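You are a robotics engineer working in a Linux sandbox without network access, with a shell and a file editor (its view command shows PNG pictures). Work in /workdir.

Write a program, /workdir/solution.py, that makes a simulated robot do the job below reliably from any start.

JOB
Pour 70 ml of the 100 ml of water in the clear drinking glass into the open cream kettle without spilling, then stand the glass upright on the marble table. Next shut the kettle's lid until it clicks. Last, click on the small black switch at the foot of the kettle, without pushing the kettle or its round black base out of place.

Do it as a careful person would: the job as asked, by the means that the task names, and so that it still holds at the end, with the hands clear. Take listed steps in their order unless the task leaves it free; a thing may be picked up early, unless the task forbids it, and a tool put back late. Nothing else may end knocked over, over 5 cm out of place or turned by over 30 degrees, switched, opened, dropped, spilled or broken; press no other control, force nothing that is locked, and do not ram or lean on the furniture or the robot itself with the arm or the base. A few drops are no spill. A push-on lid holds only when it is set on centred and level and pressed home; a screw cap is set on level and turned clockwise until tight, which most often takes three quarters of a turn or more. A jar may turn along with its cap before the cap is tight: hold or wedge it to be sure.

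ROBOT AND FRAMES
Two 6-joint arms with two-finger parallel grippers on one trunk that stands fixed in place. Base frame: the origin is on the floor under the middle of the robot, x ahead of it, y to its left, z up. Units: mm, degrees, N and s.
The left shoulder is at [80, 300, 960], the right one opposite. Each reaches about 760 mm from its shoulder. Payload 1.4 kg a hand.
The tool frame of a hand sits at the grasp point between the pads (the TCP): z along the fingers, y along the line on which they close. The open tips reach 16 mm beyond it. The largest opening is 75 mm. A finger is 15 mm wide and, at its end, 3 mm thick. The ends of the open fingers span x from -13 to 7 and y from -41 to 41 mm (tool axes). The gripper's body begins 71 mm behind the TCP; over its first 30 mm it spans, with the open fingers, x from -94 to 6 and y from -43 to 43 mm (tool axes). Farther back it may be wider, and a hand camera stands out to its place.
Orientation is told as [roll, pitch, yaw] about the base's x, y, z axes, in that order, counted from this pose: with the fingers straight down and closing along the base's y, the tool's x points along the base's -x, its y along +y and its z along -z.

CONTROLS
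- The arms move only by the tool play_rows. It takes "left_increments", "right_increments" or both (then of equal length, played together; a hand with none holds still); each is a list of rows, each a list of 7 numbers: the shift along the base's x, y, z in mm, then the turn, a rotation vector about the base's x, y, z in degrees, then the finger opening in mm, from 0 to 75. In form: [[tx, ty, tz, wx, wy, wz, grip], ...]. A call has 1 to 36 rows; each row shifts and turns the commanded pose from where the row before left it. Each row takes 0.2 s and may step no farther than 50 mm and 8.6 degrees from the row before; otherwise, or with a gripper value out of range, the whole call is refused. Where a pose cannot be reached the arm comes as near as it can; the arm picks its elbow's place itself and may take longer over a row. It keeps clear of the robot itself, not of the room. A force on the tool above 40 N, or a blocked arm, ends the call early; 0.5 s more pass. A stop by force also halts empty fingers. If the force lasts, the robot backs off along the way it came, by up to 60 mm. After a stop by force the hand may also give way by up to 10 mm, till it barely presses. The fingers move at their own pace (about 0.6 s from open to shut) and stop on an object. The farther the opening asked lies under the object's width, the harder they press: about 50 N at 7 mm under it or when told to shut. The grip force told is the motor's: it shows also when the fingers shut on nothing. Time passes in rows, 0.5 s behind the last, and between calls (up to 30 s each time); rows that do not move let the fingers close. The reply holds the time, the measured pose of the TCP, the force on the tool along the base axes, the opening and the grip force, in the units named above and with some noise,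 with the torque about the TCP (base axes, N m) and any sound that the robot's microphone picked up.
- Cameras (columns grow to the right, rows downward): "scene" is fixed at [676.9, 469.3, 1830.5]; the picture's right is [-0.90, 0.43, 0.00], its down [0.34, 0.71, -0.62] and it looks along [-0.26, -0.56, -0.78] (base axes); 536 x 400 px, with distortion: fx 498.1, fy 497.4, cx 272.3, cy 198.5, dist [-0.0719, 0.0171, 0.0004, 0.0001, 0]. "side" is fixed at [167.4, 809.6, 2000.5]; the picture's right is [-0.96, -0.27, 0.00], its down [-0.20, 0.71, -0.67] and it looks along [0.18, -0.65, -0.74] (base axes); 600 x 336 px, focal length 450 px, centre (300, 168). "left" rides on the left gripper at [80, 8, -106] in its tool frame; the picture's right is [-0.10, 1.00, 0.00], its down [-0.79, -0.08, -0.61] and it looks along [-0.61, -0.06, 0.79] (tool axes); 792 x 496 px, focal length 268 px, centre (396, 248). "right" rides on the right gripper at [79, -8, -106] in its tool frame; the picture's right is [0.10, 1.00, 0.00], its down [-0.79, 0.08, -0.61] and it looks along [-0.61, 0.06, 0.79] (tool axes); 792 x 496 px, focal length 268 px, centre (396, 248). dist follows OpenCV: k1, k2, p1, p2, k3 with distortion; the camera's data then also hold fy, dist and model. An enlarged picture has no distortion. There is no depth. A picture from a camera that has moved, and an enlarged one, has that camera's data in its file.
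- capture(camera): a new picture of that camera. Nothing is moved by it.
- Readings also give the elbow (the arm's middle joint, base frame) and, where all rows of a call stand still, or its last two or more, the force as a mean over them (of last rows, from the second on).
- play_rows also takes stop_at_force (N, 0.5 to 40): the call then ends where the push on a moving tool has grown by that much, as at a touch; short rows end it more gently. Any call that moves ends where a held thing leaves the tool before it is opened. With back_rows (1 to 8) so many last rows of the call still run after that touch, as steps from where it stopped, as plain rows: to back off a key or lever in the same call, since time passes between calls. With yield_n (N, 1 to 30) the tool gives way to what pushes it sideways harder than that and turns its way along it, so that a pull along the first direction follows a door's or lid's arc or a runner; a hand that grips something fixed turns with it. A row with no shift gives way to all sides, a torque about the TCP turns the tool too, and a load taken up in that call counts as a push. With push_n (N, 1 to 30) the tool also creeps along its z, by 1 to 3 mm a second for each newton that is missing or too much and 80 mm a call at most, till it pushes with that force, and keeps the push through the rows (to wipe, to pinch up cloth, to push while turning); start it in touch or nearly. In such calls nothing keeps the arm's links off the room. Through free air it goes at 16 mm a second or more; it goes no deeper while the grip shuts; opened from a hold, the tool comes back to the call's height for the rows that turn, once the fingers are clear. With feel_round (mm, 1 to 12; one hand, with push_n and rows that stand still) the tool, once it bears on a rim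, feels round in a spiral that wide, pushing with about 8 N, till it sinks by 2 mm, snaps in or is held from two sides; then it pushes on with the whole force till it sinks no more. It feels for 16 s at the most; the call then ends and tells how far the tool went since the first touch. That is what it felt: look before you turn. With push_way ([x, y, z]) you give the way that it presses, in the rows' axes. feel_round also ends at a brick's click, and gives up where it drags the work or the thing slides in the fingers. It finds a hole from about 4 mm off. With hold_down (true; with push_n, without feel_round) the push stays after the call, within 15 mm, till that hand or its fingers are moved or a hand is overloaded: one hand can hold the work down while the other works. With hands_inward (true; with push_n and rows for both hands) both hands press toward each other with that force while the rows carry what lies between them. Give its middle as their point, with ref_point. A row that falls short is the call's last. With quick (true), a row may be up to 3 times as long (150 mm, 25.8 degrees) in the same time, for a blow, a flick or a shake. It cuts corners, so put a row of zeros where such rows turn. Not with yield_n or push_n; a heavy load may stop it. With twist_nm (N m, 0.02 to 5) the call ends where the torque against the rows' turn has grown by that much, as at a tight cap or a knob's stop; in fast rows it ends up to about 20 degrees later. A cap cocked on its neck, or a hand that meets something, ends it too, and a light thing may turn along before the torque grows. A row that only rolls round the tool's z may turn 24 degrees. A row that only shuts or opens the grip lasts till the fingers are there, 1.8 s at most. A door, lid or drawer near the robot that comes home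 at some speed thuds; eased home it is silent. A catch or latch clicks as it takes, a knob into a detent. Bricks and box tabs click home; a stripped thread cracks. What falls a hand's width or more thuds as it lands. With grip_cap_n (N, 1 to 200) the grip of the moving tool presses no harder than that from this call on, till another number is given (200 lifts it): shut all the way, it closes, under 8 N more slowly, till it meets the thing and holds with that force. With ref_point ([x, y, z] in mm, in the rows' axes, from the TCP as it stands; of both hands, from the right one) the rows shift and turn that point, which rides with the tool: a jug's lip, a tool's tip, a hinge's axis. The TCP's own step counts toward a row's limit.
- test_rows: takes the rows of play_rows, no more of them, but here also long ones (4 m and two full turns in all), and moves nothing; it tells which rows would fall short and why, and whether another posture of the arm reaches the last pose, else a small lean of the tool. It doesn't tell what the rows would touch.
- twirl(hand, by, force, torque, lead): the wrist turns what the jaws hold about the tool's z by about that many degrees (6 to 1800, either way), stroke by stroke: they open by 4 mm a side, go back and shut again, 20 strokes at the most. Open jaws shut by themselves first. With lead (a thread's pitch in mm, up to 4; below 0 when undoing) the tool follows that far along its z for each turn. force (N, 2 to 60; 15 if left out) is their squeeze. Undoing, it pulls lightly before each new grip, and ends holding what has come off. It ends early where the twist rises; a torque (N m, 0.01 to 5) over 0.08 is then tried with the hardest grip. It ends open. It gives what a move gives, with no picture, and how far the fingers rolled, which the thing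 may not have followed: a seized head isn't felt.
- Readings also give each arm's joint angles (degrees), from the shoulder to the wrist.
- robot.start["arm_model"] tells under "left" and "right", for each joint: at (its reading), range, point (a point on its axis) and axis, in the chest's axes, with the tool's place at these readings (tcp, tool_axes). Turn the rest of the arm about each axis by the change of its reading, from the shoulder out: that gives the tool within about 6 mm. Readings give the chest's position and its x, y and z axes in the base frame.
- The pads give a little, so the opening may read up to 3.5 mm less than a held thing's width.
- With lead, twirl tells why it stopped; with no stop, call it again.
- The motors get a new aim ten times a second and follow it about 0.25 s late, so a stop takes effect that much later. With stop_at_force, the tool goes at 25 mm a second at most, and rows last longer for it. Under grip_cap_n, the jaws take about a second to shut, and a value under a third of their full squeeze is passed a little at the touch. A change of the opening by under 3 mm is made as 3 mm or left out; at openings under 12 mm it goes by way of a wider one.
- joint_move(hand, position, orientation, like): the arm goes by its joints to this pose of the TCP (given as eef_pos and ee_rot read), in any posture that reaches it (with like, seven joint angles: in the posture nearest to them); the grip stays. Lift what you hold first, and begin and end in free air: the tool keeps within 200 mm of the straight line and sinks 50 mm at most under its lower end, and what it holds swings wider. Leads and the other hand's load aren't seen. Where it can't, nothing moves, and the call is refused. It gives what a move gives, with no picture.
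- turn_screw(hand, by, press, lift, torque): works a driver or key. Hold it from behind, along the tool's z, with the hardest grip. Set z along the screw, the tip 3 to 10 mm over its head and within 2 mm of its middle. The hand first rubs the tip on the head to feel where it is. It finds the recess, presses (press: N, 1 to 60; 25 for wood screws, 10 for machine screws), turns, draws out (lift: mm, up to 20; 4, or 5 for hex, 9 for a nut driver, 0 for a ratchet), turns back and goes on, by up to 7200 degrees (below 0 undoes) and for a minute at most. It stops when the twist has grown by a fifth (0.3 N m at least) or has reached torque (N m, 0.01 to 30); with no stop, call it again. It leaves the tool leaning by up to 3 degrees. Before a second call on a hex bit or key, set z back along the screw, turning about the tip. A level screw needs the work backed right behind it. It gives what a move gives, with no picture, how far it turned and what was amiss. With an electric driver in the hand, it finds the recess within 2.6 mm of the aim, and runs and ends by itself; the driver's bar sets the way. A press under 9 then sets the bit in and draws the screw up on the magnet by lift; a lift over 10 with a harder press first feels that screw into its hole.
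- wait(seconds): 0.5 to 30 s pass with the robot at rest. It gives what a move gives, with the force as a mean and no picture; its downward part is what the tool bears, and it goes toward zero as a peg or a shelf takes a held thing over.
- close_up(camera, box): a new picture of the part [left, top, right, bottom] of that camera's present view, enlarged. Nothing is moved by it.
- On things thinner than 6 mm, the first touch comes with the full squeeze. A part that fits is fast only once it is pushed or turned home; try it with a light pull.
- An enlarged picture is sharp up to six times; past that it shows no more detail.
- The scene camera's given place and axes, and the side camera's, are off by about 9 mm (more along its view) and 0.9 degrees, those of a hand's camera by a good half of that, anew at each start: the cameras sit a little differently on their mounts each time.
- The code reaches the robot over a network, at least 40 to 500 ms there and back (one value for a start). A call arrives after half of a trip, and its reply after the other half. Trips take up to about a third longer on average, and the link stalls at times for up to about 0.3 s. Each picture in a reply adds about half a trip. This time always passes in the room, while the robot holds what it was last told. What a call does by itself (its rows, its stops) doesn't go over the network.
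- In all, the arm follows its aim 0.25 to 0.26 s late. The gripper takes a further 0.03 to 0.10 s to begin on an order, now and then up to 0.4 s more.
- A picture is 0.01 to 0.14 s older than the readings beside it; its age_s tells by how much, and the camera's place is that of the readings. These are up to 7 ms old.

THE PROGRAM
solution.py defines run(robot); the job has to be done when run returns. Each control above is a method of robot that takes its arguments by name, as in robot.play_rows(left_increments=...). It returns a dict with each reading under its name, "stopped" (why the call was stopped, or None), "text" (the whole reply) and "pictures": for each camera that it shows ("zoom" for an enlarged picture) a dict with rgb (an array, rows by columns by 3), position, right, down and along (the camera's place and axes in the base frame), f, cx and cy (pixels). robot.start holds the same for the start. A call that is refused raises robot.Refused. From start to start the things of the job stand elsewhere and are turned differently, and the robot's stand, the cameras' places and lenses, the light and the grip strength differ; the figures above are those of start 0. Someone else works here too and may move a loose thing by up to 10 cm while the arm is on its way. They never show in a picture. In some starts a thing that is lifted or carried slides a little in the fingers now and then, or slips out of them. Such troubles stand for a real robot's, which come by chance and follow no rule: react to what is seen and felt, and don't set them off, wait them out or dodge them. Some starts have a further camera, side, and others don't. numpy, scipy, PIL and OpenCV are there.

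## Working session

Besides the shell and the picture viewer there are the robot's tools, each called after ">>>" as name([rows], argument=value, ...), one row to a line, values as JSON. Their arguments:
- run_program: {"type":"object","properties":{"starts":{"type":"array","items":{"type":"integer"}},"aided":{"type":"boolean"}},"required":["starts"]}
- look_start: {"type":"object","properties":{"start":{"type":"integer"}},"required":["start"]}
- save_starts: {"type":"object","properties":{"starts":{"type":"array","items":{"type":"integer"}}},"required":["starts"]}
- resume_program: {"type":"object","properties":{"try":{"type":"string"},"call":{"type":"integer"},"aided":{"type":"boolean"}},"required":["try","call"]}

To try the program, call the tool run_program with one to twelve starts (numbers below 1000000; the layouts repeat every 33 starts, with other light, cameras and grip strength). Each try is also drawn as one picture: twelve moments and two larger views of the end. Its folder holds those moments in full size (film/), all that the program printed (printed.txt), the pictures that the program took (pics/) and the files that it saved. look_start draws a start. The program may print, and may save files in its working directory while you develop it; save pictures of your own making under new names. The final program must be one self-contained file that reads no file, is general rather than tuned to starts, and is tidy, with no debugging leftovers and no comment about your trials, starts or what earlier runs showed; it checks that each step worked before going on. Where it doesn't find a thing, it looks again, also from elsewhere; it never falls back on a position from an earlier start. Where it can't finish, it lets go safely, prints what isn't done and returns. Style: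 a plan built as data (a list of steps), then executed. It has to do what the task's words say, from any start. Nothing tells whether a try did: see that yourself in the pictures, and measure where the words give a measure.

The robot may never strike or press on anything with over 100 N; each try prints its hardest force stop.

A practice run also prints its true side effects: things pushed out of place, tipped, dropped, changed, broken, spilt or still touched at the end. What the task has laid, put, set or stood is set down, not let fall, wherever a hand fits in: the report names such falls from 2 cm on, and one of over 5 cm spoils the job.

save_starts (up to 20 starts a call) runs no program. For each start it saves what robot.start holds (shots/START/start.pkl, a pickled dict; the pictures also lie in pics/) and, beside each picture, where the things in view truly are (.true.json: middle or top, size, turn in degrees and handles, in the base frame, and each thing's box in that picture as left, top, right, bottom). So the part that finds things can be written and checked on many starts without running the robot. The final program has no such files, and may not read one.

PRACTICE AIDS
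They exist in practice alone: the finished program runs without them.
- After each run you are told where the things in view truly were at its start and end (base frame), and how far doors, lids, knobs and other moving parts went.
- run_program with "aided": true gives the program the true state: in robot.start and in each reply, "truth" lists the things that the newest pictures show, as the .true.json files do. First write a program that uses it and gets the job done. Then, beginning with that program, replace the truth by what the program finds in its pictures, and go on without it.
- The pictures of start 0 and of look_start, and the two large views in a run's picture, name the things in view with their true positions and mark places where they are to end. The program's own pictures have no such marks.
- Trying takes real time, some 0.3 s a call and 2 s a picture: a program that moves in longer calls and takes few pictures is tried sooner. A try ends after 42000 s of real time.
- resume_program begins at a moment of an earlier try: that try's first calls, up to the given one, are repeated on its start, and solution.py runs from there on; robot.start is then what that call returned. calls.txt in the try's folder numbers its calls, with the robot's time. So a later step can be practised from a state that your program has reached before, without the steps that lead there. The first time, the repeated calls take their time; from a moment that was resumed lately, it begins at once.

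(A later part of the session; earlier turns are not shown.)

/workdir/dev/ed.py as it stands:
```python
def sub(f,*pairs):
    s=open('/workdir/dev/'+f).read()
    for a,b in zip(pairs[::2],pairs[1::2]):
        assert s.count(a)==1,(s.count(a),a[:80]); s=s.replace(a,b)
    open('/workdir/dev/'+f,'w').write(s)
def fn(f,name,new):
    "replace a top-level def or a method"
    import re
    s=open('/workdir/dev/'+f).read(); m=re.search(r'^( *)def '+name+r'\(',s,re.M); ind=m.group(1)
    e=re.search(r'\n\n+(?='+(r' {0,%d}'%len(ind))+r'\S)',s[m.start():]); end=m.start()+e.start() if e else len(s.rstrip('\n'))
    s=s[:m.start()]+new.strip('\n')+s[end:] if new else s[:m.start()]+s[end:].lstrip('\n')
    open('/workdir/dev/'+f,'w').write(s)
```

```bash
cd /workdir/dev; cd /workdir/runs/012_start28; cut -c1-170 log.txt | grep -v -e square_to -e close_up -e squared | awk '/== move the glass/{p=1} /== take the glass/{p=0} /== look at the lid/{p=1} p'
```

```text
== move the glass into the open
      choose_route leave [0. 0. 0.] arrive [0. 0. 0.] to [-78.8 133.8  87.4] room 19 (0.9s)
  #9 t22.2 l n6 at [-81.6 135.8  89. ] miss [-2.8  1.9  1.8 -0.   0.2 -0.3] lift 0.0 open 70.0 F [-4.7  4.6 -0.6]  
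  #10 t23.4 l n1 at [-81.6 135.9  89. ] miss [-2.8  2.   1.8 -0.   0.2 -0.3] lift 0.0 open 70.0 F [-3.5  3.2  0. ]  
  #11 t24.5 l n1 at [-78.1 133.1  87.8] miss [ 0.7 -0.7  0.4 -0.1 -0.1  0.1] lift 0.0 open 70.0 F [-3.9  3.6 -0.7]  
  #12 capture left TRUE glass [-34. 157.  45.] tilt 0
      fit_site 0.72 n634 cam moves [-3.3 -1.9 -4.9] turn [ 0.7  0.5 -1. ] (1.1s)
      fit_glass 0.70 n238 centre [-32.5 156.5  44.3] lean 0.3 moved [-2.8 -0.4 -0.7 -0.2 -0.2 -1.1] (0.7s)
  #14 t28.2 l n1 at [-81.1 133.   86.3] miss [ 0.4 -0.4 -0.4 -0.  -0.3  0.3] lift 0.0 open 70.0 F [-3.5  2.5  0. ]  
  #15 t30.3 l n6 at [-36.4 156.   63.8] miss [-4.  -0.4  2.7  0.3  0.   0.2] lift 0.0 open 70.0 F [-5.3  1.8  0.4]  
  #16 t31.5 l n1 at [-33.2 155.4  61.4] miss [-1.  -1.   0.1 -0.   0.1 -0.2] lift 0.0 open 70.0 F [-5.1  2.1  0.6]  
  #17 capture left TRUE glass [-34. 157.  45.] tilt 0
      fit_site 0.67 n549 cam moves [-3.8  1.8 -0.9] turn [ 0.2 -0.5  1. ] (0.9s)
      fit_glass 0.74 n239 centre [-33.  157.6  43.3] lean 0.9 moved [-0.3  0.8 -1.  -0.4 -0.4  1.6] (0.6s)
  #19 t35.0 l n1 at [-31.1 155.4  60.6] miss [ 1.5 -1.8  0.2 -0.4 -0.1 -0.5] lift 0.0 open 70.0 F [-4.3  1.8  1. ]  
  #20 t36.1 l n1 at [-31.4 157.4  60.9] miss [ 1.2  0.2  0.5 -0.2 -0.2 -0.2] lift 0.0 open 70.0 F [-3.2  1.   0.4]  
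  #21 t37.8 l n0 at [-31.2 157.8  61.2] miss [ 1.4  0.6  0.8 -0.4 -0.3  0.3] lift 0.0 open 55.8 F [-2.3  0.9  0.2]  
  #22 t40.4 l n8 at [-31.1 158.6  68.3] miss [ 1.   1.5 -7.1  0.1  0.6  0.2] lift 2.2 open 55.8 F [ 0.4  0.1 -3.4]  
  #23 t41.5 l n1 at [-31.3 157.8  69.9] miss [ 0.9  0.7 -5.5  0.3  0.6  0.2] lift 2.2 open 55.8 F [-2.   1.2 -2.9]  
  #24 t42.6 l n1 at [-31.9 158.1  77. ] miss [0.7 0.9 1.6 0.1 0.  0.1] lift 2.2 open 55.8 F [ 5.  -2.8 -1.6]  
      choose_route leave [0. 0. 0.] arrive [ 0.  0. 60.] to [-103.6  133.7   77.5] room 15 (1.3s)
  #25 t47.3 l n11 at [-104.2  134.2   82.1] miss [-0.4  0.4  4.6 -0.  -0.1  0.2] lift 2.2 open 55.8 F [0.6 0.9 0.2]  
  #26 capture left TRUE glass [-105.  134.   71.] tilt 1
      fit_site 0.86 n753 cam moves [ 2.  -1.5  2.8] turn [-0.4  0.7 -0.9] (1.3s)
      fit_glass 0.75 n241 centre [-104.4  134.6   69. ] lean 1.4 moved [-0.3 -0.2  0.2  0.8 -0.  -1.1] (0.7s)
  #28 t51.1 l n1 at [-104.5  132.9   79.3] miss [-0.9 -1.9  5.1  0.3 -0.3  0.1] lift 2.2 open 55.8 F [ 0.1 -0.2  0.7]  
  #29 t52.3 l n1 at [-103.7  135.6   74.7] miss [-0.5  0.8  0.4 -0.1 -0.1  0.1] lift 2.2 open 55.8 F [-1.1 -0.9 -0.4]  
  #30 t55.5 l n10 at [-102.8  135.8   59.6] miss [ 0.7  1.   5.3 -0.5 -0.4 -0.3] lift 0.0 open 55.8 F [-1.9 -0.2  3.6]  
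  #31 t56.8 l n1 at [-102.8  135.8   59.8] miss [ 0.4  1.   0.2 -0.5 -0.4 -0.3] lift 0.0 open 55.8 F [-2.2  0.5  0.9]  
  #32 t58.5 l n0 at [-103.1  135.5   59.8] miss [ 0.2  0.7  0.2 -0.4 -0.4 -0.4] lift 0.0 open 74.8 F [-1.   0.3  1.1]  
  #33 t60.5 l n5 at [-157.4  128.6   85.4] miss [-0.1 -1.5  0.1 -0.3  0.1 -0.2] lift 0.0 open 74.8 F [ 3.3 -1.5  0. ]  
      choose_route leave [0. 0. 0.] arrive [0. 0. 0.] to [-205.2  134.7  155. ] room 24 (0.8s)
  #34 t62.9 l n3 at [-208.5  133.8  147.1] miss [-3.8 -1.  -7.6  0.9  0.6 -0.1] lift 0.0 open 74.8 F [-0.4 -0.4 -2.8]  
  #35 capture left TRUE glass [-108.  133.   45.] tilt 0
      fit_site 0.85 n678 cam moves [ 6.  -4.6  7.7] turn [-0.  -0.6  0.7] (1.0s)
      fit_glass 0.74 n275 centre [-108.1  133.8   45.1] lean 0.3 moved [-3.1 -0.8  0.1  0.2  0.2 -2. ] (0.7s)
      measure_water 100.61582617069607 (0.2s)
== look at the lid and the switch
      choose_route leave [0. 0. 0.] arrive [0. 0. 0.] to [-250.  170.  190.] room 56 (0.8s)
  #86 t156.7 l n3 at [-246.6  169.7  190.2] miss [ 3.4 -0.2 -0.  -0.3 -0.2  0. ] lift 0.0 open 0.0 F [ 2.1 -1.8  1. ]  
      choose_route leave [0. 0. 0.] arrive [0. 0. 0.] to [-240. -150.  185.] room 129 (0.8s)
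  #87 t159.5 r n5 at [-239.  -150.8  188.7] miss [ 1.  -0.8  3.7  0.2  0.   0.2] lift 0.0 open 0.0 F [ 1.3 -1.1  2. ]  
  #88 capture left TRUE glass [-108.  134.   45.] tilt 0
      fit_site 0.89 n791 cam moves [ 0.2 -0.1  2.8] turn [ 0.3 -0.2 -0.2] (1.2s)
      measure_angle 82.0 (0.6s)
      measure_angle 1.0 (0.2s)
== swing the lid down
  #91 capture right TRUE glass [-108.  134.   45.] tilt 0 lid 81.9 sw 0.0
      fit_site 0.88 n490 cam moves [ -2.8 -22.5 -17.7] turn [ 2.8 -1.9 -1. ] (1.3s)
      choose_route leave [0. 0. 0.] arrive [0. 0. 0.] to [ -33.3 -104.7  314.5] room 28 (1.0s)
  #92 t168.1 r n9 at [ -37.6 -103.9  315.5] miss [-4.3  0.8  0.9  0.2  0.4 -0.2] lift 0.0 open 0.0 F [-2.7  0.   0.1]  
  #93 capture right TRUE glass [-108.  134.   45.] tilt 0 lid 81.9 sw 0.0
      fit_site 0.90 n241 cam moves [ 1.1 -7.1  1.7] turn [-0.3  1.  -0.5] (0.6s)
  #94 t170.3 r n1 at [ -32.6 -107.3  313. ] miss [ 0.7 -2.4 -1.6  0.  -0.2 -0.2] lift 0.0 open 0.0 F [-4.  -0.7 -2.1]  
  #95 t174.1 r n14 at [-34.3  18.9 259.5] miss [-1.3 -2.5  7.3 -0.1 -0.4  0.1] lift 0.0 open 0.0 F [1.3 0.  1.7]  
== press the lid till it clicks
      choose_route leave [0. 0. 0.] arrive [0. 0. 0.] to [-33.2  21.2 252. ] room 11 (0.6s)
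  #96 t175.8 r n1 at [-34.3  18.9 259.4] miss [-1.3 -2.5  7.2 -0.1 -0.4  0.2] lift 0.0 open 0.0 F [ 0.8 -0.1  1.9]  
  #97 t176.9 r n1 at [-35.2  20.6 258.7] miss [-2.1 -1.7  6.6 -0.1 -0.4  0.2] lift 0.0 open 0.0 F [-1.8 -1.5 -0.6]  
  #98 t178.1 r n1 at [-32.3  22.6 252.6] miss [ 0.9  0.5  0.6 -0.1 -0.4  0.3] lift 0.0 open 0.0 F [ 0.2 -0.7  1.8]  
  #99 capture right TRUE glass [-108.  134.   45.] tilt 0 lid 2.8 sw 0.0
      fit_site 0.79 n376 cam moves [4.7 4.5 5.3] turn [ 1.  -0.2  2.3] (0.8s)
  #100 t180.7 r n2 at [-30.4  24.8 236.3] miss [  3.1   3.6 -15.5  -0.7   1.8  -0.6] lift 0.0 open 0.0 F [5.2 3.3 1.6]  
  #101 t182.1 r n2 at [-34.8  23.3 251. ] miss [-1.6  1.2 -1.   0.4 -0.1  0.1] lift 0.0 open 0.0 F [9.1 6.1 3.3]  
  #102 capture right TRUE glass [-108.  134.   45.] tilt 0 lid 2.8 sw 0.0
      fit_site 0.81 n403 cam moves [-2.4  5.6 -1.9] turn [0.1 0.1 0.9] (0.8s)
  #103 t184.7 r n2 at [-33.8  21.7 243.9] miss [-0.6 -0.7  4.9  0.3  0.1 -0. ] lift 0.0 open 0.0 F [4.5 3.2 3.7]  
  #104 t185.8 r n1 at [-34.1  21.4 239.1] miss [-0.8 -0.8  0.1  0.3  0.  -0.1] lift 0.0 open 0.0 F [3.2 3.4 1.7]  
  #105 t187.7 r n4 at [-35.6  20.9 230.8] miss [-2.2 -1.1 -3.3 -0.6  0.6  0.5] lift -4.0 open 0.0 F [2.3 1.7 4.4]  
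  #106 capture right TRUE glass [-108.  134.   45.] tilt 0 lid 2.2 sw 0.0
      fit_site 0.76 n494 cam moves [ 2.5 -5.8  1.4] turn [-0.2  0.4 -2.5] (0.8s)
  #107 t190.9 r n4 at [-38.   20.1 227.4] miss [-4.6 -1.6 -6.8 -0.8  0.9  0.9] lift -7.5 open 0.0 F [0.9 0.8 6.8]  ['heard: click']
  #108 t193.6 r n9 at [-36.3  20.2 233.3] miss [-3.  -1.9 -0.8 -0.3  0.   0.5] lift 0.0 open 0.0 F [-5.7 -2.5 -2.2]  
  #109 t195.2 r n3 at [-36.1  22.4 271.8] miss [-2.9  0.2  2.7 -0.  -0.1  0.3] lift 0.0 open 0.0 F [-4.2 -2.3 -3.4]  
      choose_route leave [0. 0. 0.] arrive [0. 0. 0.] to [-250.  170.  190.] room 96 (0.7s)
  #110 t197.0 l n1 at [-248.6  170.1  189.1] miss [ 1.3  0.1 -0.9 -0.1  0.3 -0. ] lift 0.0 open 0.0 F [ 2.7 -1.3  2.3]  
      choose_route leave [-70.   0.   0.] arrive [0. 0. 0.] to [-240. -150.  185.] room 31 (1.3s)
  #111 t201.4 r n11 at [-241.4 -148.7  187.4] miss [-1.5  1.1  2.4  0.3 -0.1  0.5] lift 0.0 open 0.0 F [1.  1.8 2.2]  
  #112 capture left TRUE glass [-108.  134.   45.] tilt 0
      fit_site 0.89 n732 cam moves [-0.6  0.  -0.6] turn [-0.1  0.1 -0. ] (1.1s)
      measure_angle -1.0 (0.6s)
      measure_angle 1.0 (0.2s)
== click the switch on
  #115 capture right TRUE glass [-108.  134.   45.] tilt 0 lid -0.0 sw 0.0
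      fit_site 0.90 n540 cam moves [-4.9  1.  -4.5] turn [-0.4 -0.9 -0.6] (1.3s)
      choose_route leave [0. 0. 0.] arrive [0. 0. 0.] to [-129.7  -74.7   98.8] room 44 (0.9s)
  #116 t209.1 r n6 at [-131.8  -74.1  102.8] miss [-2.2  0.4  3.9  0.3 -0.2 -0.1] lift 0.0 open 0.0 F [-3.9 -1.1 -1.2]  
  #117 capture right TRUE glass [-108.  134.   45.] tilt 0 lid -0.0 sw 0.0
      fit_site 0.85 n470 cam moves [ 3.5 -0.4  8.5] turn [-0.1 -0.1  0.1] (0.8s)
  #118 t212.1 r n4 at [-109.2  -62.9   73.2] miss [-4.6 -3.3  1.1 -0.   0.5  0. ] lift 0.0 open 0.0 F [-4.3 -2.7 -0.4]  
  #119 t213.3 r n1 at [-103.6  -59.7   72. ] miss [ 1.1 -0.1  0.2  0.1 -0.1  0. ] lift 0.0 open 0.0 F [-3.9 -2.6 -1.1]  
  #120 capture right TRUE glass [-108.  134.   45.] tilt 0 lid -0.0 sw 0.0
      fit_site 0.81 n489 cam moves [ 3.3 -1.   0.1] turn [ 0.  -0.1  0.1] (0.9s)
  #121 t215.7 r n1 at [-100.8  -58.2   72. ] miss [ 3.9  1.4  0.4  0.1 -0.3  0.1] lift 0.0 open 0.0 F [3.5 0.6 1. ]  
  #122 t216.8 r n1 at [-105.4  -59.4   64.7] miss [-0.4  0.6 -7.1 -0.3  0.5 -0.2] lift 0.0 open 0.0 F [3.1 0.2 0.1]  
  #123 t218.0 r n1 at [-106.1  -59.7   67.2] miss [-1.2  0.2 -4.7 -0.3  0.5 -0.2] lift 0.0 open 0.0 F [ 0.4  0.8 -1.8]  
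  #124 t219.1 r n1 at [-105.1  -59.1   72.8] miss [-0.4  0.5  1.  -0.1  0.  -0.2] lift 0.0 open 0.0 F [ 1.  -0.6 -2. ]  
  #125 capture right TRUE glass [-108.  134.   45.] tilt 0 lid -0.0 sw 0.0
      fit_site 0.83 n474 cam moves [-0.4  0.9 -0.2] turn [ 0.1 -0.1  0. ] (0.8s)
  #126 t221.6 r n2 at [-101.9  -57.5   71.8] miss [ 2.3  1.6 13.2  0.5 -0.9  0.1] lift 0.0 open 0.0 F [1.4 0.3 1.7]  
  #127 t222.9 r n2 at [-104.4  -59.3   62.6] miss [ 0.1  0.2  3.8  0.5 -0.8  0.1] lift 0.0 open 0.0 F [-1.1 -0.7  1.2]  
  #128 t224.1 r n1 at [-105.3  -59.6   57.1] miss [-0.6  0.1 -1.7  0.1 -0.1  0.1] lift 0.0 open 0.0 F [-3.2 -0.7  0.2]  
  #129 t226.0 r n4 at [-106.1  -59.    55.1] miss [-1.4  0.6  1.3  0.  -0.   0.2] lift -2.5 open 0.0 F [0.2 0.2 6.1]  
  #130 capture right TRUE glass [-108.  134.   45.] tilt 0 lid -0.0 sw 0.7
      fit_site 0.83 n442 cam moves [0.8 1.6 1.5] turn [-0.1  0.1  0.1] (0.8s)
  #131 t229.2 r n4 at [-108.4  -60.2   46.3] miss [-3.5 -0.2 -7.7 -0.4  1.   0.1] lift -4.5 open 0.0 F [-1.  -0.3  5.5]  ['heard: click']
  #132 t231.3 r n6 at [-107.4  -60.4   48.1] miss [-2.6 -0.5 -5.9 -0.1  0.8  0.2] lift 0.0 open 0.0 F [-0.9  0.   2.4]  
  #133 t232.9 r n3 at [-108.2  -60.9   80.9] miss [-3.2 -0.9 -8.1 -0.1  0.6  0.1] lift 0.0 open 0.0 F [ 2.7  2.4 -1.3]  
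      choose_route leave [0. 0. 0.] arrive [0. 0. 0.] to [-250.  170.  190.] room 96 (0.7s)
  #134 t234.8 l n1 at [-249.2  170.1  188.8] miss [ 0.8  0.1 -1.3 -0.   0.3 -0. ] lift 0.0 open 0.0 F [0.3 0.6 1. ]  
      choose_route leave [0. 0. 0.] arrive [0. 0. 0.] to [-240. -150.  185.] room 38 (1.0s)
  #135 t238.1 r n7 at [-238.1 -150.   185.3] miss [ 1.9  0.   0.4 -0.  -0.3  0.3] lift 0.0 open 0.0 F [ 0.7 -1.6 -1.7]  
  #136 capture left TRUE glass [-108.  134.   45.] tilt 0
      fit_site 0.89 n730 cam moves [ 0.2 -0.8 -0. ] turn [-0.   0.  -0.1] (1.1s)
      measure_angle -1.0 (0.6s)
      measure_angle 15.0 (0.2s)
== clear the hands
  #139 t242.9 l n4 at [-281.9  161.8  209. ] miss [-1.4 -1.  -5.5  0.4  0.8 -0. ] lift 0.0 open 0.0 F [ 0.7  1.2 -3. ]  
      choose_route leave [0. 0. 0.] arrive [0. 0. 0.] to [-333.1  328.2  152.7] room 125 (1.0s)
  #140 t246.3 l n7 at [-331.2  329.   152.6] miss [ 1.8  0.8 -0.2  0.3 -0.5  0.3] lift 0.0 open 0.0 F [ 2.6 -0.5  1.8]  
  #141 t248.0 r n4 at [-272.6 -153.   203. ] miss [-0.1 -1.1 -5.6 -0.4  0.3  0.2] lift 0.0 open 0.0 F [ 0.1 -0.5 -2.1]  
      choose_route leave [0. 0. 0.] arrive [0. 0. 0.] to [-325.8 -269.   159.3] room 135 (0.9s)
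  #142 t250.8 r n5 at [-327.3 -269.8  156.7] miss [-1.4 -0.7 -2.7 -0.2 -0.1 -0.2] lift 0.0 open 0.0 F [-2.6  0.3 -2.7]  
PRINT Done: the water is in the kettle, the lid is latched and the switch is on.
```

View /workdir/runs/012_start28/film.png

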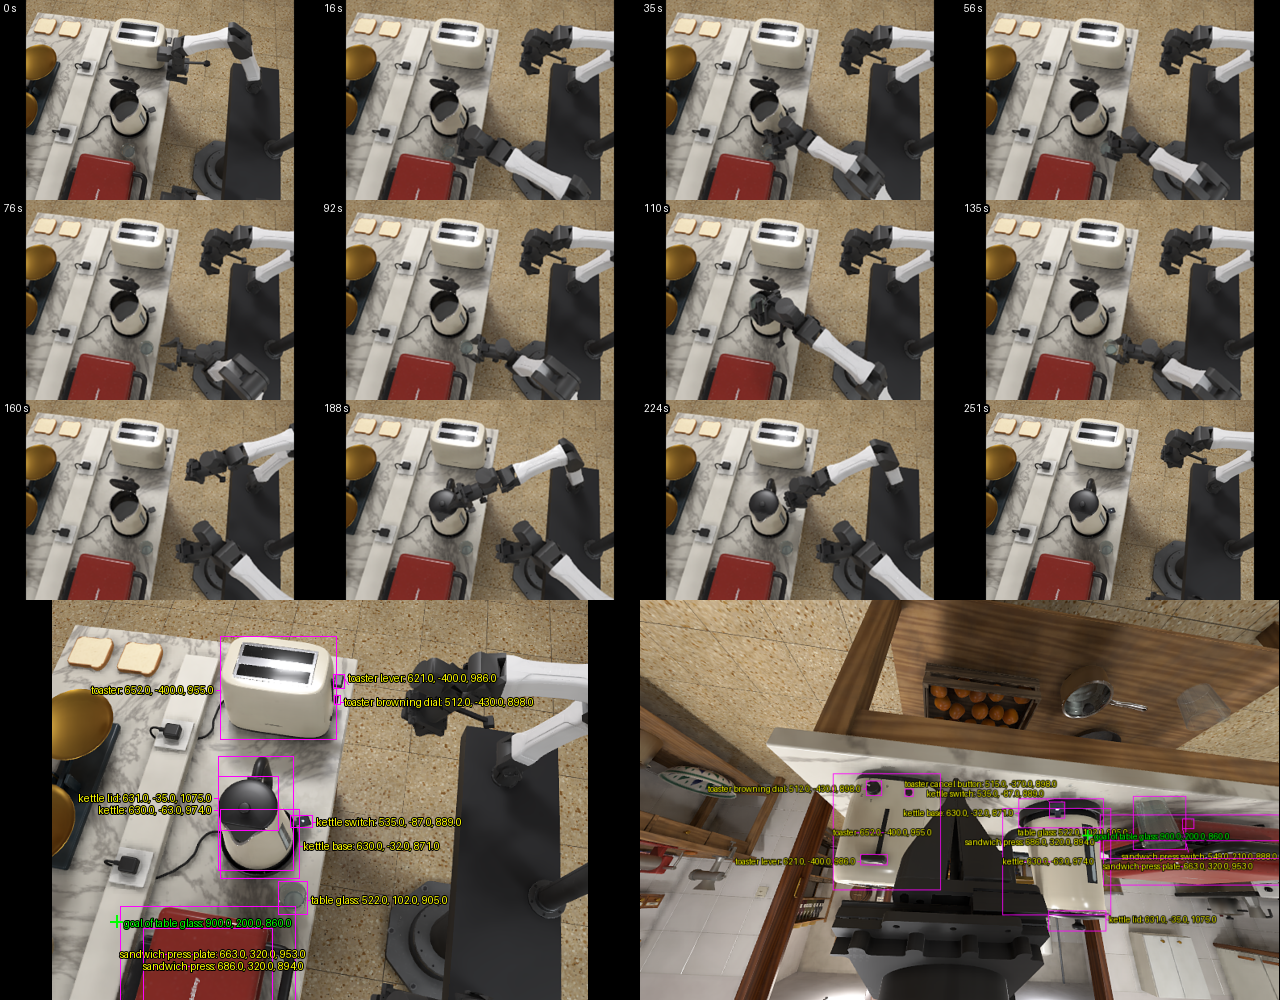

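```bash
cd /workdir/dev; cat build.sh; wc -l p*_*.py harness.py
```

```text
#!/bin/bash
cd /workdir/dev
python3 - "$1" <<'P'
import glob,sys
parts=[open(f).read().strip('\n') for f in sorted(glob.glob('p[1-9]_*.py'))]
s='\n\n\n'.join(parts)+'\n'
if sys.argv[1]=='dev': s+=open('harness.py').read()
open('/workdir/solution.py','w').write(s); compile(s,'solution.py','exec'); print(len(s.splitlines()),'lines')
P
  101 p1_geom.py
  175 p2_shapes.py
  225 p3_vision.py
  134 p4_find.py
  128 p5_arm.py
  101 p6_plan.py
  440 p7_job.py
   58 harness.py
 1362 total
```

```bash
cd /workdir/dev; cat p7_job.py
```

```text
# ---------------------------------------------------------------- what is known of the job

TO_POUR, TOLD_WATER = 70, 100
CLINGING = 5.5  # ml that stay behind the lip of a tilted glass
NEAR_BY = [6, 6, 0.8, 0.3, 0.3, 5]
IN_HAND = [8, 3, 8, 5, 5, 5]


class Job:
    """The two arms and what has been seen of the things, in the site's frame."""

    def __init__(self, robot):
        self.robot = robot
        self.left, self.right = Arm(robot, "left"), Arm(robot, "right")
        self.edge = self.press = None
        self.lid, self.switch = LID_OPEN, 0
        self.glass = None  # its place while it stands
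        self.held = self.grasp = None  # its pose in the left tool while it is held, and how it was taken
        self.first_water = self.water = None
        self.pours = 0

    @property
    def missing(self):
        """What is still to be poured."""
        return TO_POUR - (self.first_water - self.water)

    def appliances(self):
        return kettle_solids(self.lid, self.switch) + ([part.at(self.press) for part in PRESS] if self.press else [])

    def fixtures(self):
        return self.appliances() + [SLAB.at(self.edge)]

    def is_free(self, place):
        """Whether a glass can stand there."""
        return (self.edge.inverse()(place)[0] > 10
                and gaps(GLASS_POINTS, [Pose(place)], self.appliances()).min() > -6)

    def carried(self, arm):
        return self.held if arm is self.left else None

    def travel(self, arm, goal):
        """Move a hand, with what it holds, round the things."""
        held = self.carried(arm)
        points = np.vstack([hand_points(max(arm.grip, 54 if held else 0)), *([held(GLASS_POINTS)] if held else [])])
        standing = [] if self.glass is None else [GLASS.at(Pose(self.glass))]
        arm.move(*choose_route(arm, goal, points, self.fixtures() + standing), stride=16 if held else 30)

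    def sight(self, arm, reach):
        """A new view from a hand, and how the appliances lie in it."""
        view, held = arm.view(), self.carried(arm)
        view.cover(hand_solids(arm.opening) + ([GLASS.at(held)] if held else []), arm.tool_in(view))
        return view, fit_site(view, solids_outline(self.appliances(), [SLAB.at(self.edge)]), reach)

    def look(self, arm, reach=12, must=True):
        """Correct the arm's idea of the site by a new view, and return that view."""
        view, match = self.sight(arm, reach)
        kettle = solids_outline(kettle_solids(self.lid, self.switch), [SLAB.at(self.edge)])
        if min(match.score, grade(view, kettle, match.pose).score) > 0.5:
            arm.site = arm.site @ match.pose
            view.put(match.pose.inverse() @ view.camera)
        elif must:
            raise Trouble(f"the {arm.side} hand does not see the kettle where it should be")
        return view

    def see_glass(self, view, prior, spread):
        """The glass's pose near a prior one, or None, and the left hand's close-up that shows it."""
        close = self.left.close_up(view, prior(45 * UP), 75)
        close.cover(hand_solids(OPEN)[2:], self.left.tool_in(close))
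        if close.place[2] < 0:
            between = self.edge.inverse()((close.place + prior.place) / 2)[1]
            close.cover([Solid("marble", block([0, 120], [between - 60, between + 60], [-36, 2]))], self.edge)
        match = fit_glass(close, prior, spread, 12)
        return match.pose if match.score > 0.55 else None, close

    def see_held_glass(self, view):
        """Measure how the glass sits in the fingers now; it may have slid."""
        self.check_hold()
        tool = self.left.tool_in(view)
        glass, _ = self.see_glass(view, tool @ self.held, IN_HAND)
        if glass:
            self.held = squared(tool.inverse() @ glass)
        return tool @ self.held

    def check_hold(self):
        if not 40 < self.left.opening < 64:
            raise Trouble("the glass is not in the fingers")

    def clear_spot(self):
        """A place on the table where the glass can be stood and taken for pouring."""
        for along in (135, 115, 155, 95, 175, 75):
            place = self.edge([52, along, 0])
            if self.is_free(place) and choose_grasp(self.left, place, [pouring_grasp(self.left)], self.fixtures(), 14):
                return place
        raise Trouble("there is no free place for the glass")


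# ---------------------------------------------------------------- the steps

LOOKOUTS = {"left": [Pose([-250, 170, 190], pointing(12, 38)), Pose([-240, 60, 230], pointing(0, 45))],
            "right": [Pose([-240, -150, 185], pointing(3, 36))]}
FINGERTIP = np.array([7, 0, 13])


def rest_pose(arm):
    return arm.site.inverse() @ Pose(SHOULDERS[arm.side] + [240, 0, 50], pointing(0, 60))


def ready_hands(job):
    """Raise the hands, and find from their fingers how their cameras truly sit."""
    for arm in (job.left, job.right):
        first = arm.view(job.robot.start["pictures"][arm.side])
        arm.move(arm.goal.shifted([-20, 0, 60]), rest_pose(arm))
        for picture in (lambda: first, arm.view):
            if not arm.mount:
                view = picture()
                fingers = fit_fingers(view, arm.side, arm.tool_in(view))
                arm.mount = fingers.pose.inverse() @ view.camera if fingers.score > 0.5 else None
        if not arm.mount:
            raise Trouble(f"the {arm.side} camera does not show its fingers")


def find_kettle(job):
    """Find the kettle and the table's edge roughly, with one camera after another."""
    for camera in [name for name in ("scene", "side", "left", "right") if name in job.robot.start["pictures"]]:
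        view = View(job.robot.capture(camera=camera)["pictures"][camera])
        kettle = search_kettle(view, job.lid)
        if kettle.score > 0.6:
            view.put(kettle.pose.inverse() @ view.camera)
            edge = find_table_edge(view)
            if edge.score > 0.3:
                job.left.site = job.right.site = kettle.pose
                job.edge, job.press = edge.pose, None
                return
    raise Trouble("no camera shows the kettle on the table")


def inspect_glass(job, place):
    """Look closely at a glass expected near a place. If it stands there, note its place and water."""
    arm = job.left
    stands = [Pose(place - 100 * heading(azimuth) + 155 * UP, pointing(azimuth, 42)) for azimuth in range(-30, 46, 15)]
    job.glass = place
    job.travel(arm, min(stands, key=lambda stand: (crowding(gaps(hand_points(OPEN), [stand], job.fixtures()))
                                                   + abs(azimuth_of(stand.axes[:, 2])) / 100)))
    glass, close = job.see_glass(job.look(arm), Pose(place), ON_TABLE)
    job.glass = glass.place * [1, 1, 0] if glass else None
    if glass:
        job.water = measure_water(close, glass) or job.water or TOLD_WATER
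        job.first_water = job.first_water if job.pours else job.water
    return bool(glass)


def find_glass(job):
    """Survey the table with the left hand: the press, the table's edge and the glass."""
    arm = job.left
    for lookout in LOOKOUTS["left"]:
        arm.grip = SHUT
        job.travel(arm, lookout)
        job.press = None
        view = job.look(arm, reach=54)
        edge, press = find_table_edge(view), find_press(view, kettle_solids(job.lid))
        job.edge = edge.pose if edge.score > 0.7 else job.edge
        job.press = press.pose if press.score > 0.55 else None
        arm.grip = OPEN
        for guess in guess_glass(view, np.array([-40, 150, 0]), 150, job.is_free)[:2]:
            if inspect_glass(job, guess.place * [1, 1, 0]):
                return
    raise Trouble("no upright glass is to be seen")


def pick_up(job, grasps, least):
    """Take the standing glass, aiming anew on the way in, and lift it just clear of the table."""
    arm = job.left
    choice = choose_grasp(arm, job.glass, grasps, job.fixtures(), least)
    if not choice:
        raise Trouble("there is no room to take the glass")
    grasp, tool = choice
    arm.grip = grasp.opening
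    job.travel(arm, backed(tool))
    glass = Pose(job.glass)
    for back in (RUN_IN, 0):
        arm.move(backed(tool, back), stride=10)
        arm.settle(backed(tool, back))
        glass, _ = job.see_glass(job.look(arm, must=False), glass, NEAR_BY)
        if not glass:
            raise Trouble("the glass is no longer where it stood")
        tool = Pose(glass.place + grasp.height * UP, tool.axes)
        arm.settle(backed(tool, back))
    job.glass, job.grasp, job.held = None, grasp, squared(arm.pose.inverse() @ glass)
    arm.set_grip(SHUT)
    job.check_hold()
    arm.follow(steps_through([tool, tool.shifted(15 * UP)], 2), lift=GLASS_WEIGHT + WATER_WEIGHT * job.water)
    arm.settle(tool.shifted(15 * UP), within=4)
    job.check_hold()


def put_down(job, above):
    """Stand the held glass on the clear spot, coming from so far above it, and back away."""
    arm, place = job.left, job.clear_spot()
    azimuth = azimuth_of(choose_grasp(arm, place, [job.grasp], job.fixtures(), -20)[1].axes[:, 2])
    standing = Pose(place, turn(azimuth * UP))
    job.travel(arm, standing.shifted(above * UP) @ job.held.inverse())
    job.see_held_glass(job.look(arm, must=False))
    tool = standing @ job.held.inverse()
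    arm.move(tool.shifted(12 * UP), stride=12)
    arm.settle(tool.shifted(12 * UP))
    for depth in (8, 20, 32):
        arm.follow(steps_through([arm.goal, tool.shifted(-depth * UP)], 2), lift=0, still=2)
        if arm.pose.place[2] > arm.goal.place[2] + 1:
            break
    tool = Pose([*tool.place[:2], arm.pose.place[2]], tool.axes)
    arm.follow([tool])
    arm.set_grip(OPEN)
    job.glass, job.held = place, None
    arm.move(backed(tool), stride=12)


def glass_is_hemmed_in(job):
    return wants_water(job) and not choose_grasp(job.left, job.glass, [pouring_grasp(job.left)], job.fixtures(), 14)


def wants_water(job):
    return job.missing > 6 and job.pours < 3


def fetch_glass(job):
    """Move the glass from between the appliances to where it can be taken low and level."""
    pick_up(job, FETCHING_GRASPS, 0)
    put_down(job, 15)
    if not inspect_glass(job, job.glass):
        raise Trouble("the glass does not stand where it was put")


def take_glass(job):
    pick_up(job, [pouring_grasp(job.left)], 12)


def aim_glass(job, must):
    job.see_held_glass(job.look(job.left, must=must))
    return Pouring(job.left, job.held, job.fixtures())


def true_tilt(job):
    view, match = job.sight(job.left, 3)
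    return angle_between(job.see_held_glass(view).axes[:, 2], match.pose.axes[:, 2])


def pour(job):
    """Tilt the glass briskly, so that the water doesn't creep down its side, till just the rest stays in."""
    arm = job.left
    job.travel(arm, Pouring(arm, job.held, job.fixtures()).tool(0).shifted([-50, 80, 0]))
    pouring = aim_glass(job, must=True)
    ready, wanted = min(tilt_keeping(job.water) - 18, 30), tilt_keeping(job.first_water - TO_POUR - CLINGING)
    arm.move(pouring.tool(0), *pouring.between(0, ready, 10), stride=14)
    arm.settle(pouring.tool(ready))
    pouring = aim_glass(job, must=False)
    arm.settle(pouring.tool(ready))
    job.pours += 1
    tilt = wanted - 2.5
    try:
        arm.follow(pouring.between(ready, tilt, 3.5), still=2)
        for _ in range(3):
            short = wanted - true_tilt(job)
            if short < 0.5:
                break
            arm.follow(pouring.between(tilt, tilt + min(short, 6), 3.5), still=2)
            tilt += min(short, 6)
        job.robot.wait(seconds=1)
        job.water = job.first_water - TO_POUR
    finally:
        arm.follow(pouring.between(tilt, ready, 5), lift=GLASS_WEIGHT + WATER_WEIGHT * job.water, still=6)
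        arm.follow(pouring.between(ready, 0, 4))


def stand_glass(job):
    put_down(job, 70)


def check_water(job):
    if not inspect_glass(job, job.glass):
        raise Trouble("the glass does not stand where it was put")
    if wants_water(job):
        raise Trouble(f"{job.missing:.0f} ml are still missing")
    print(f"Poured {TO_POUR - job.missing:.0f} ml; {job.water:.0f} ml are left in the glass.")


def check_kettle(job):
    """Draw the right hand back, and see from the left hand's lookout how the lid and the switch stand."""
    for arm in (job.left, job.right):
        arm.grip = SHUT
        job.travel(arm, LOOKOUTS[arm.side][0])
    arm = job.left
    view = job.look(arm, reach=24)
    lid = measure_angle(arm.close_up(view, np.array([0, -15, 250]), 90), lid_solids, np.r_[-1:6:0.5, 6:96:2])
    switch = measure_angle(arm.close_up(view, switch_frame(0)([25, 0, 0]), 55), switch_solids, np.r_[-3:19:1])
    job.lid = job.lid if lid is None else lid
    job.switch = job.switch if switch is None else switch


def touching(point, azimuth, dip):
    """The pose that puts the lower corner of the shut fingertips on a point."""
    axes = pointing(azimuth, dip)
    return Pose(point - axes @ FINGERTIP, axes)


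def on_lid(job, angle, over):
    """The right hand's pose with its fingertips over the lid, beside the knob."""
    arm = job.right
    bearing = azimuth_of(arm.site.axes.T @ (arm.site.place - SHOULDERS["right"]))
    return touching(lid_frame(angle)([-23, np.interp(angle, [0, 40], [90, 84]), 5 + over]), bearing, 11)


def swing_lid(job):
    arm = job.right
    job.look(arm, reach=54)
    job.travel(arm, on_lid(job, job.lid, 45))
    job.look(arm)
    arm.settle(on_lid(job, job.lid, 45), within=4)
    arm.move(*(on_lid(job, angle, 18) for angle in np.linspace(job.lid, 3, 12)), stride=12)
    job.lid = 3


def press_until_click(job, touch, forces):
    """Press straight down at a pose, harder step by step, and come away again."""
    arm, clicks = job.right, job.right.clicks
    arm.move(touch.shifted(18 * UP), stride=12)
    for _ in range(2):
        arm.settle(touch.shifted(18 * UP))
        job.look(arm)
    arm.settle(touch.shifted(5 * UP))
    try:
        for force in forces:
            arm.follow([touch] * 4, lift=-force, still=2)
            if arm.clicks > clicks:
                break
            job.look(arm, reach=6, must=False)
    finally:
        arm.follow([touch] * (2 - int(arm.lift)), lift=0)
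        arm.move(touch.shifted(35 * UP), stride=12)
    return arm.clicks > clicks


def lid_is_open(job):
    return job.lid > 10


def lid_is_unlatched(job):
    return job.lid > 1.4


def latch_lid(job):
    job.travel(job.right, on_lid(job, job.lid, 18))
    clicked = press_until_click(job, on_lid(job, job.lid, 0), np.arange(4, 33, 3.5))
    job.lid = 0 if clicked else job.lid
    check_kettle(job)
    if lid_is_unlatched(job):
        raise Trouble("the lid has not latched")


def switch_is_off(job):
    return job.switch < SWITCH_ON / 2


def click_switch(job):
    touch = touching(switch_frame(0)([44, 0, 1.5]), 29, 48)
    job.look(job.right, reach=54)
    job.travel(job.right, touch.shifted([-25, -15, 45]))
    job.look(job.right)
    clicked = press_until_click(job, touch, np.arange(2.5, 17, 2))
    job.switch = SWITCH_ON if clicked else job.switch
    check_kettle(job)
    if switch_is_off(job):
        raise Trouble("the switch has not clicked on")


def clear_hands(job):
    """Stand the glass if it is still held, and take both hands away from the things."""
    arm = job.left
    if job.held and 40 < arm.opening < 64:
        put_down(job, 40)
    elif job.held:
        job.held = None
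        arm.set_grip(OPEN)
        arm.follow([arm.pose], lift=0, trimmed=False)
    for arm in (job.left, job.right):
        if job.edge and np.linalg.norm(arm.pose.place - rest_pose(arm).place) > 30:
            arm.move(backed(arm.goal, 40), stride=12) if arm.spare(backed(arm.goal, 40)) > 2 else None
            job.travel(arm, rest_pose(arm))


# ---------------------------------------------------------------- the plan

@dataclass(frozen=True)
class Step:
    name: str
    action: Callable
    again_from: str  # where the plan goes on when this step has gone wrong
    needed: Callable = lambda job: True


PLAN = [
    Step("ready the hands", ready_hands, "ready the hands"),
    Step("find the kettle", find_kettle, "find the kettle"),
    Step("find the glass", find_glass, "find the kettle"),
    Step("move the glass into the open", fetch_glass, "find the kettle", glass_is_hemmed_in),
    Step("take the glass", take_glass, "find the kettle", wants_water),
    Step("pour the water", pour, "find the kettle", wants_water),
    Step("stand the glass on the table", stand_glass, "find the kettle", lambda job: job.held),
    Step("check the water", check_water, "find the kettle"),
    Step("look at the lid and the switch", check_kettle, "find the kettle"),
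    Step("swing the lid down", swing_lid, "look at the lid and the switch", lid_is_open),
    Step("press the lid till it clicks", latch_lid, "look at the lid and the switch", lid_is_unlatched),
    Step("click the switch on", click_switch, "look at the lid and the switch", switch_is_off),
    Step("clear the hands", clear_hands, "clear the hands"),
]
TRIES = 4


def attempt(name, action, job):
    try:
        action(job)
        return True
    except (Trouble, job.robot.Refused) as trouble:
        print(f"Trouble in '{name}': {trouble}.")
        return False


def run(robot):
    job, failures, index = Job(robot), Counter(), 0
    while index < len(PLAN):
        step = PLAN[index]
        if not step.needed(job) or attempt(step.name, step.action, job):
            index += 1
            continue
        failures[step.name] += 1
        any(attempt("clear the hands", clear_hands, job) for _ in range(TRIES))
        if failures[step.name] == TRIES:
            print("Not done: " + "; ".join(step.name for step in PLAN[index:-1]) + ".")
            return
        index = [step.name for step in PLAN].index(step.again_from)
    print("Done: the water is in the kettle, the lid is latched and the switch is on.")
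```

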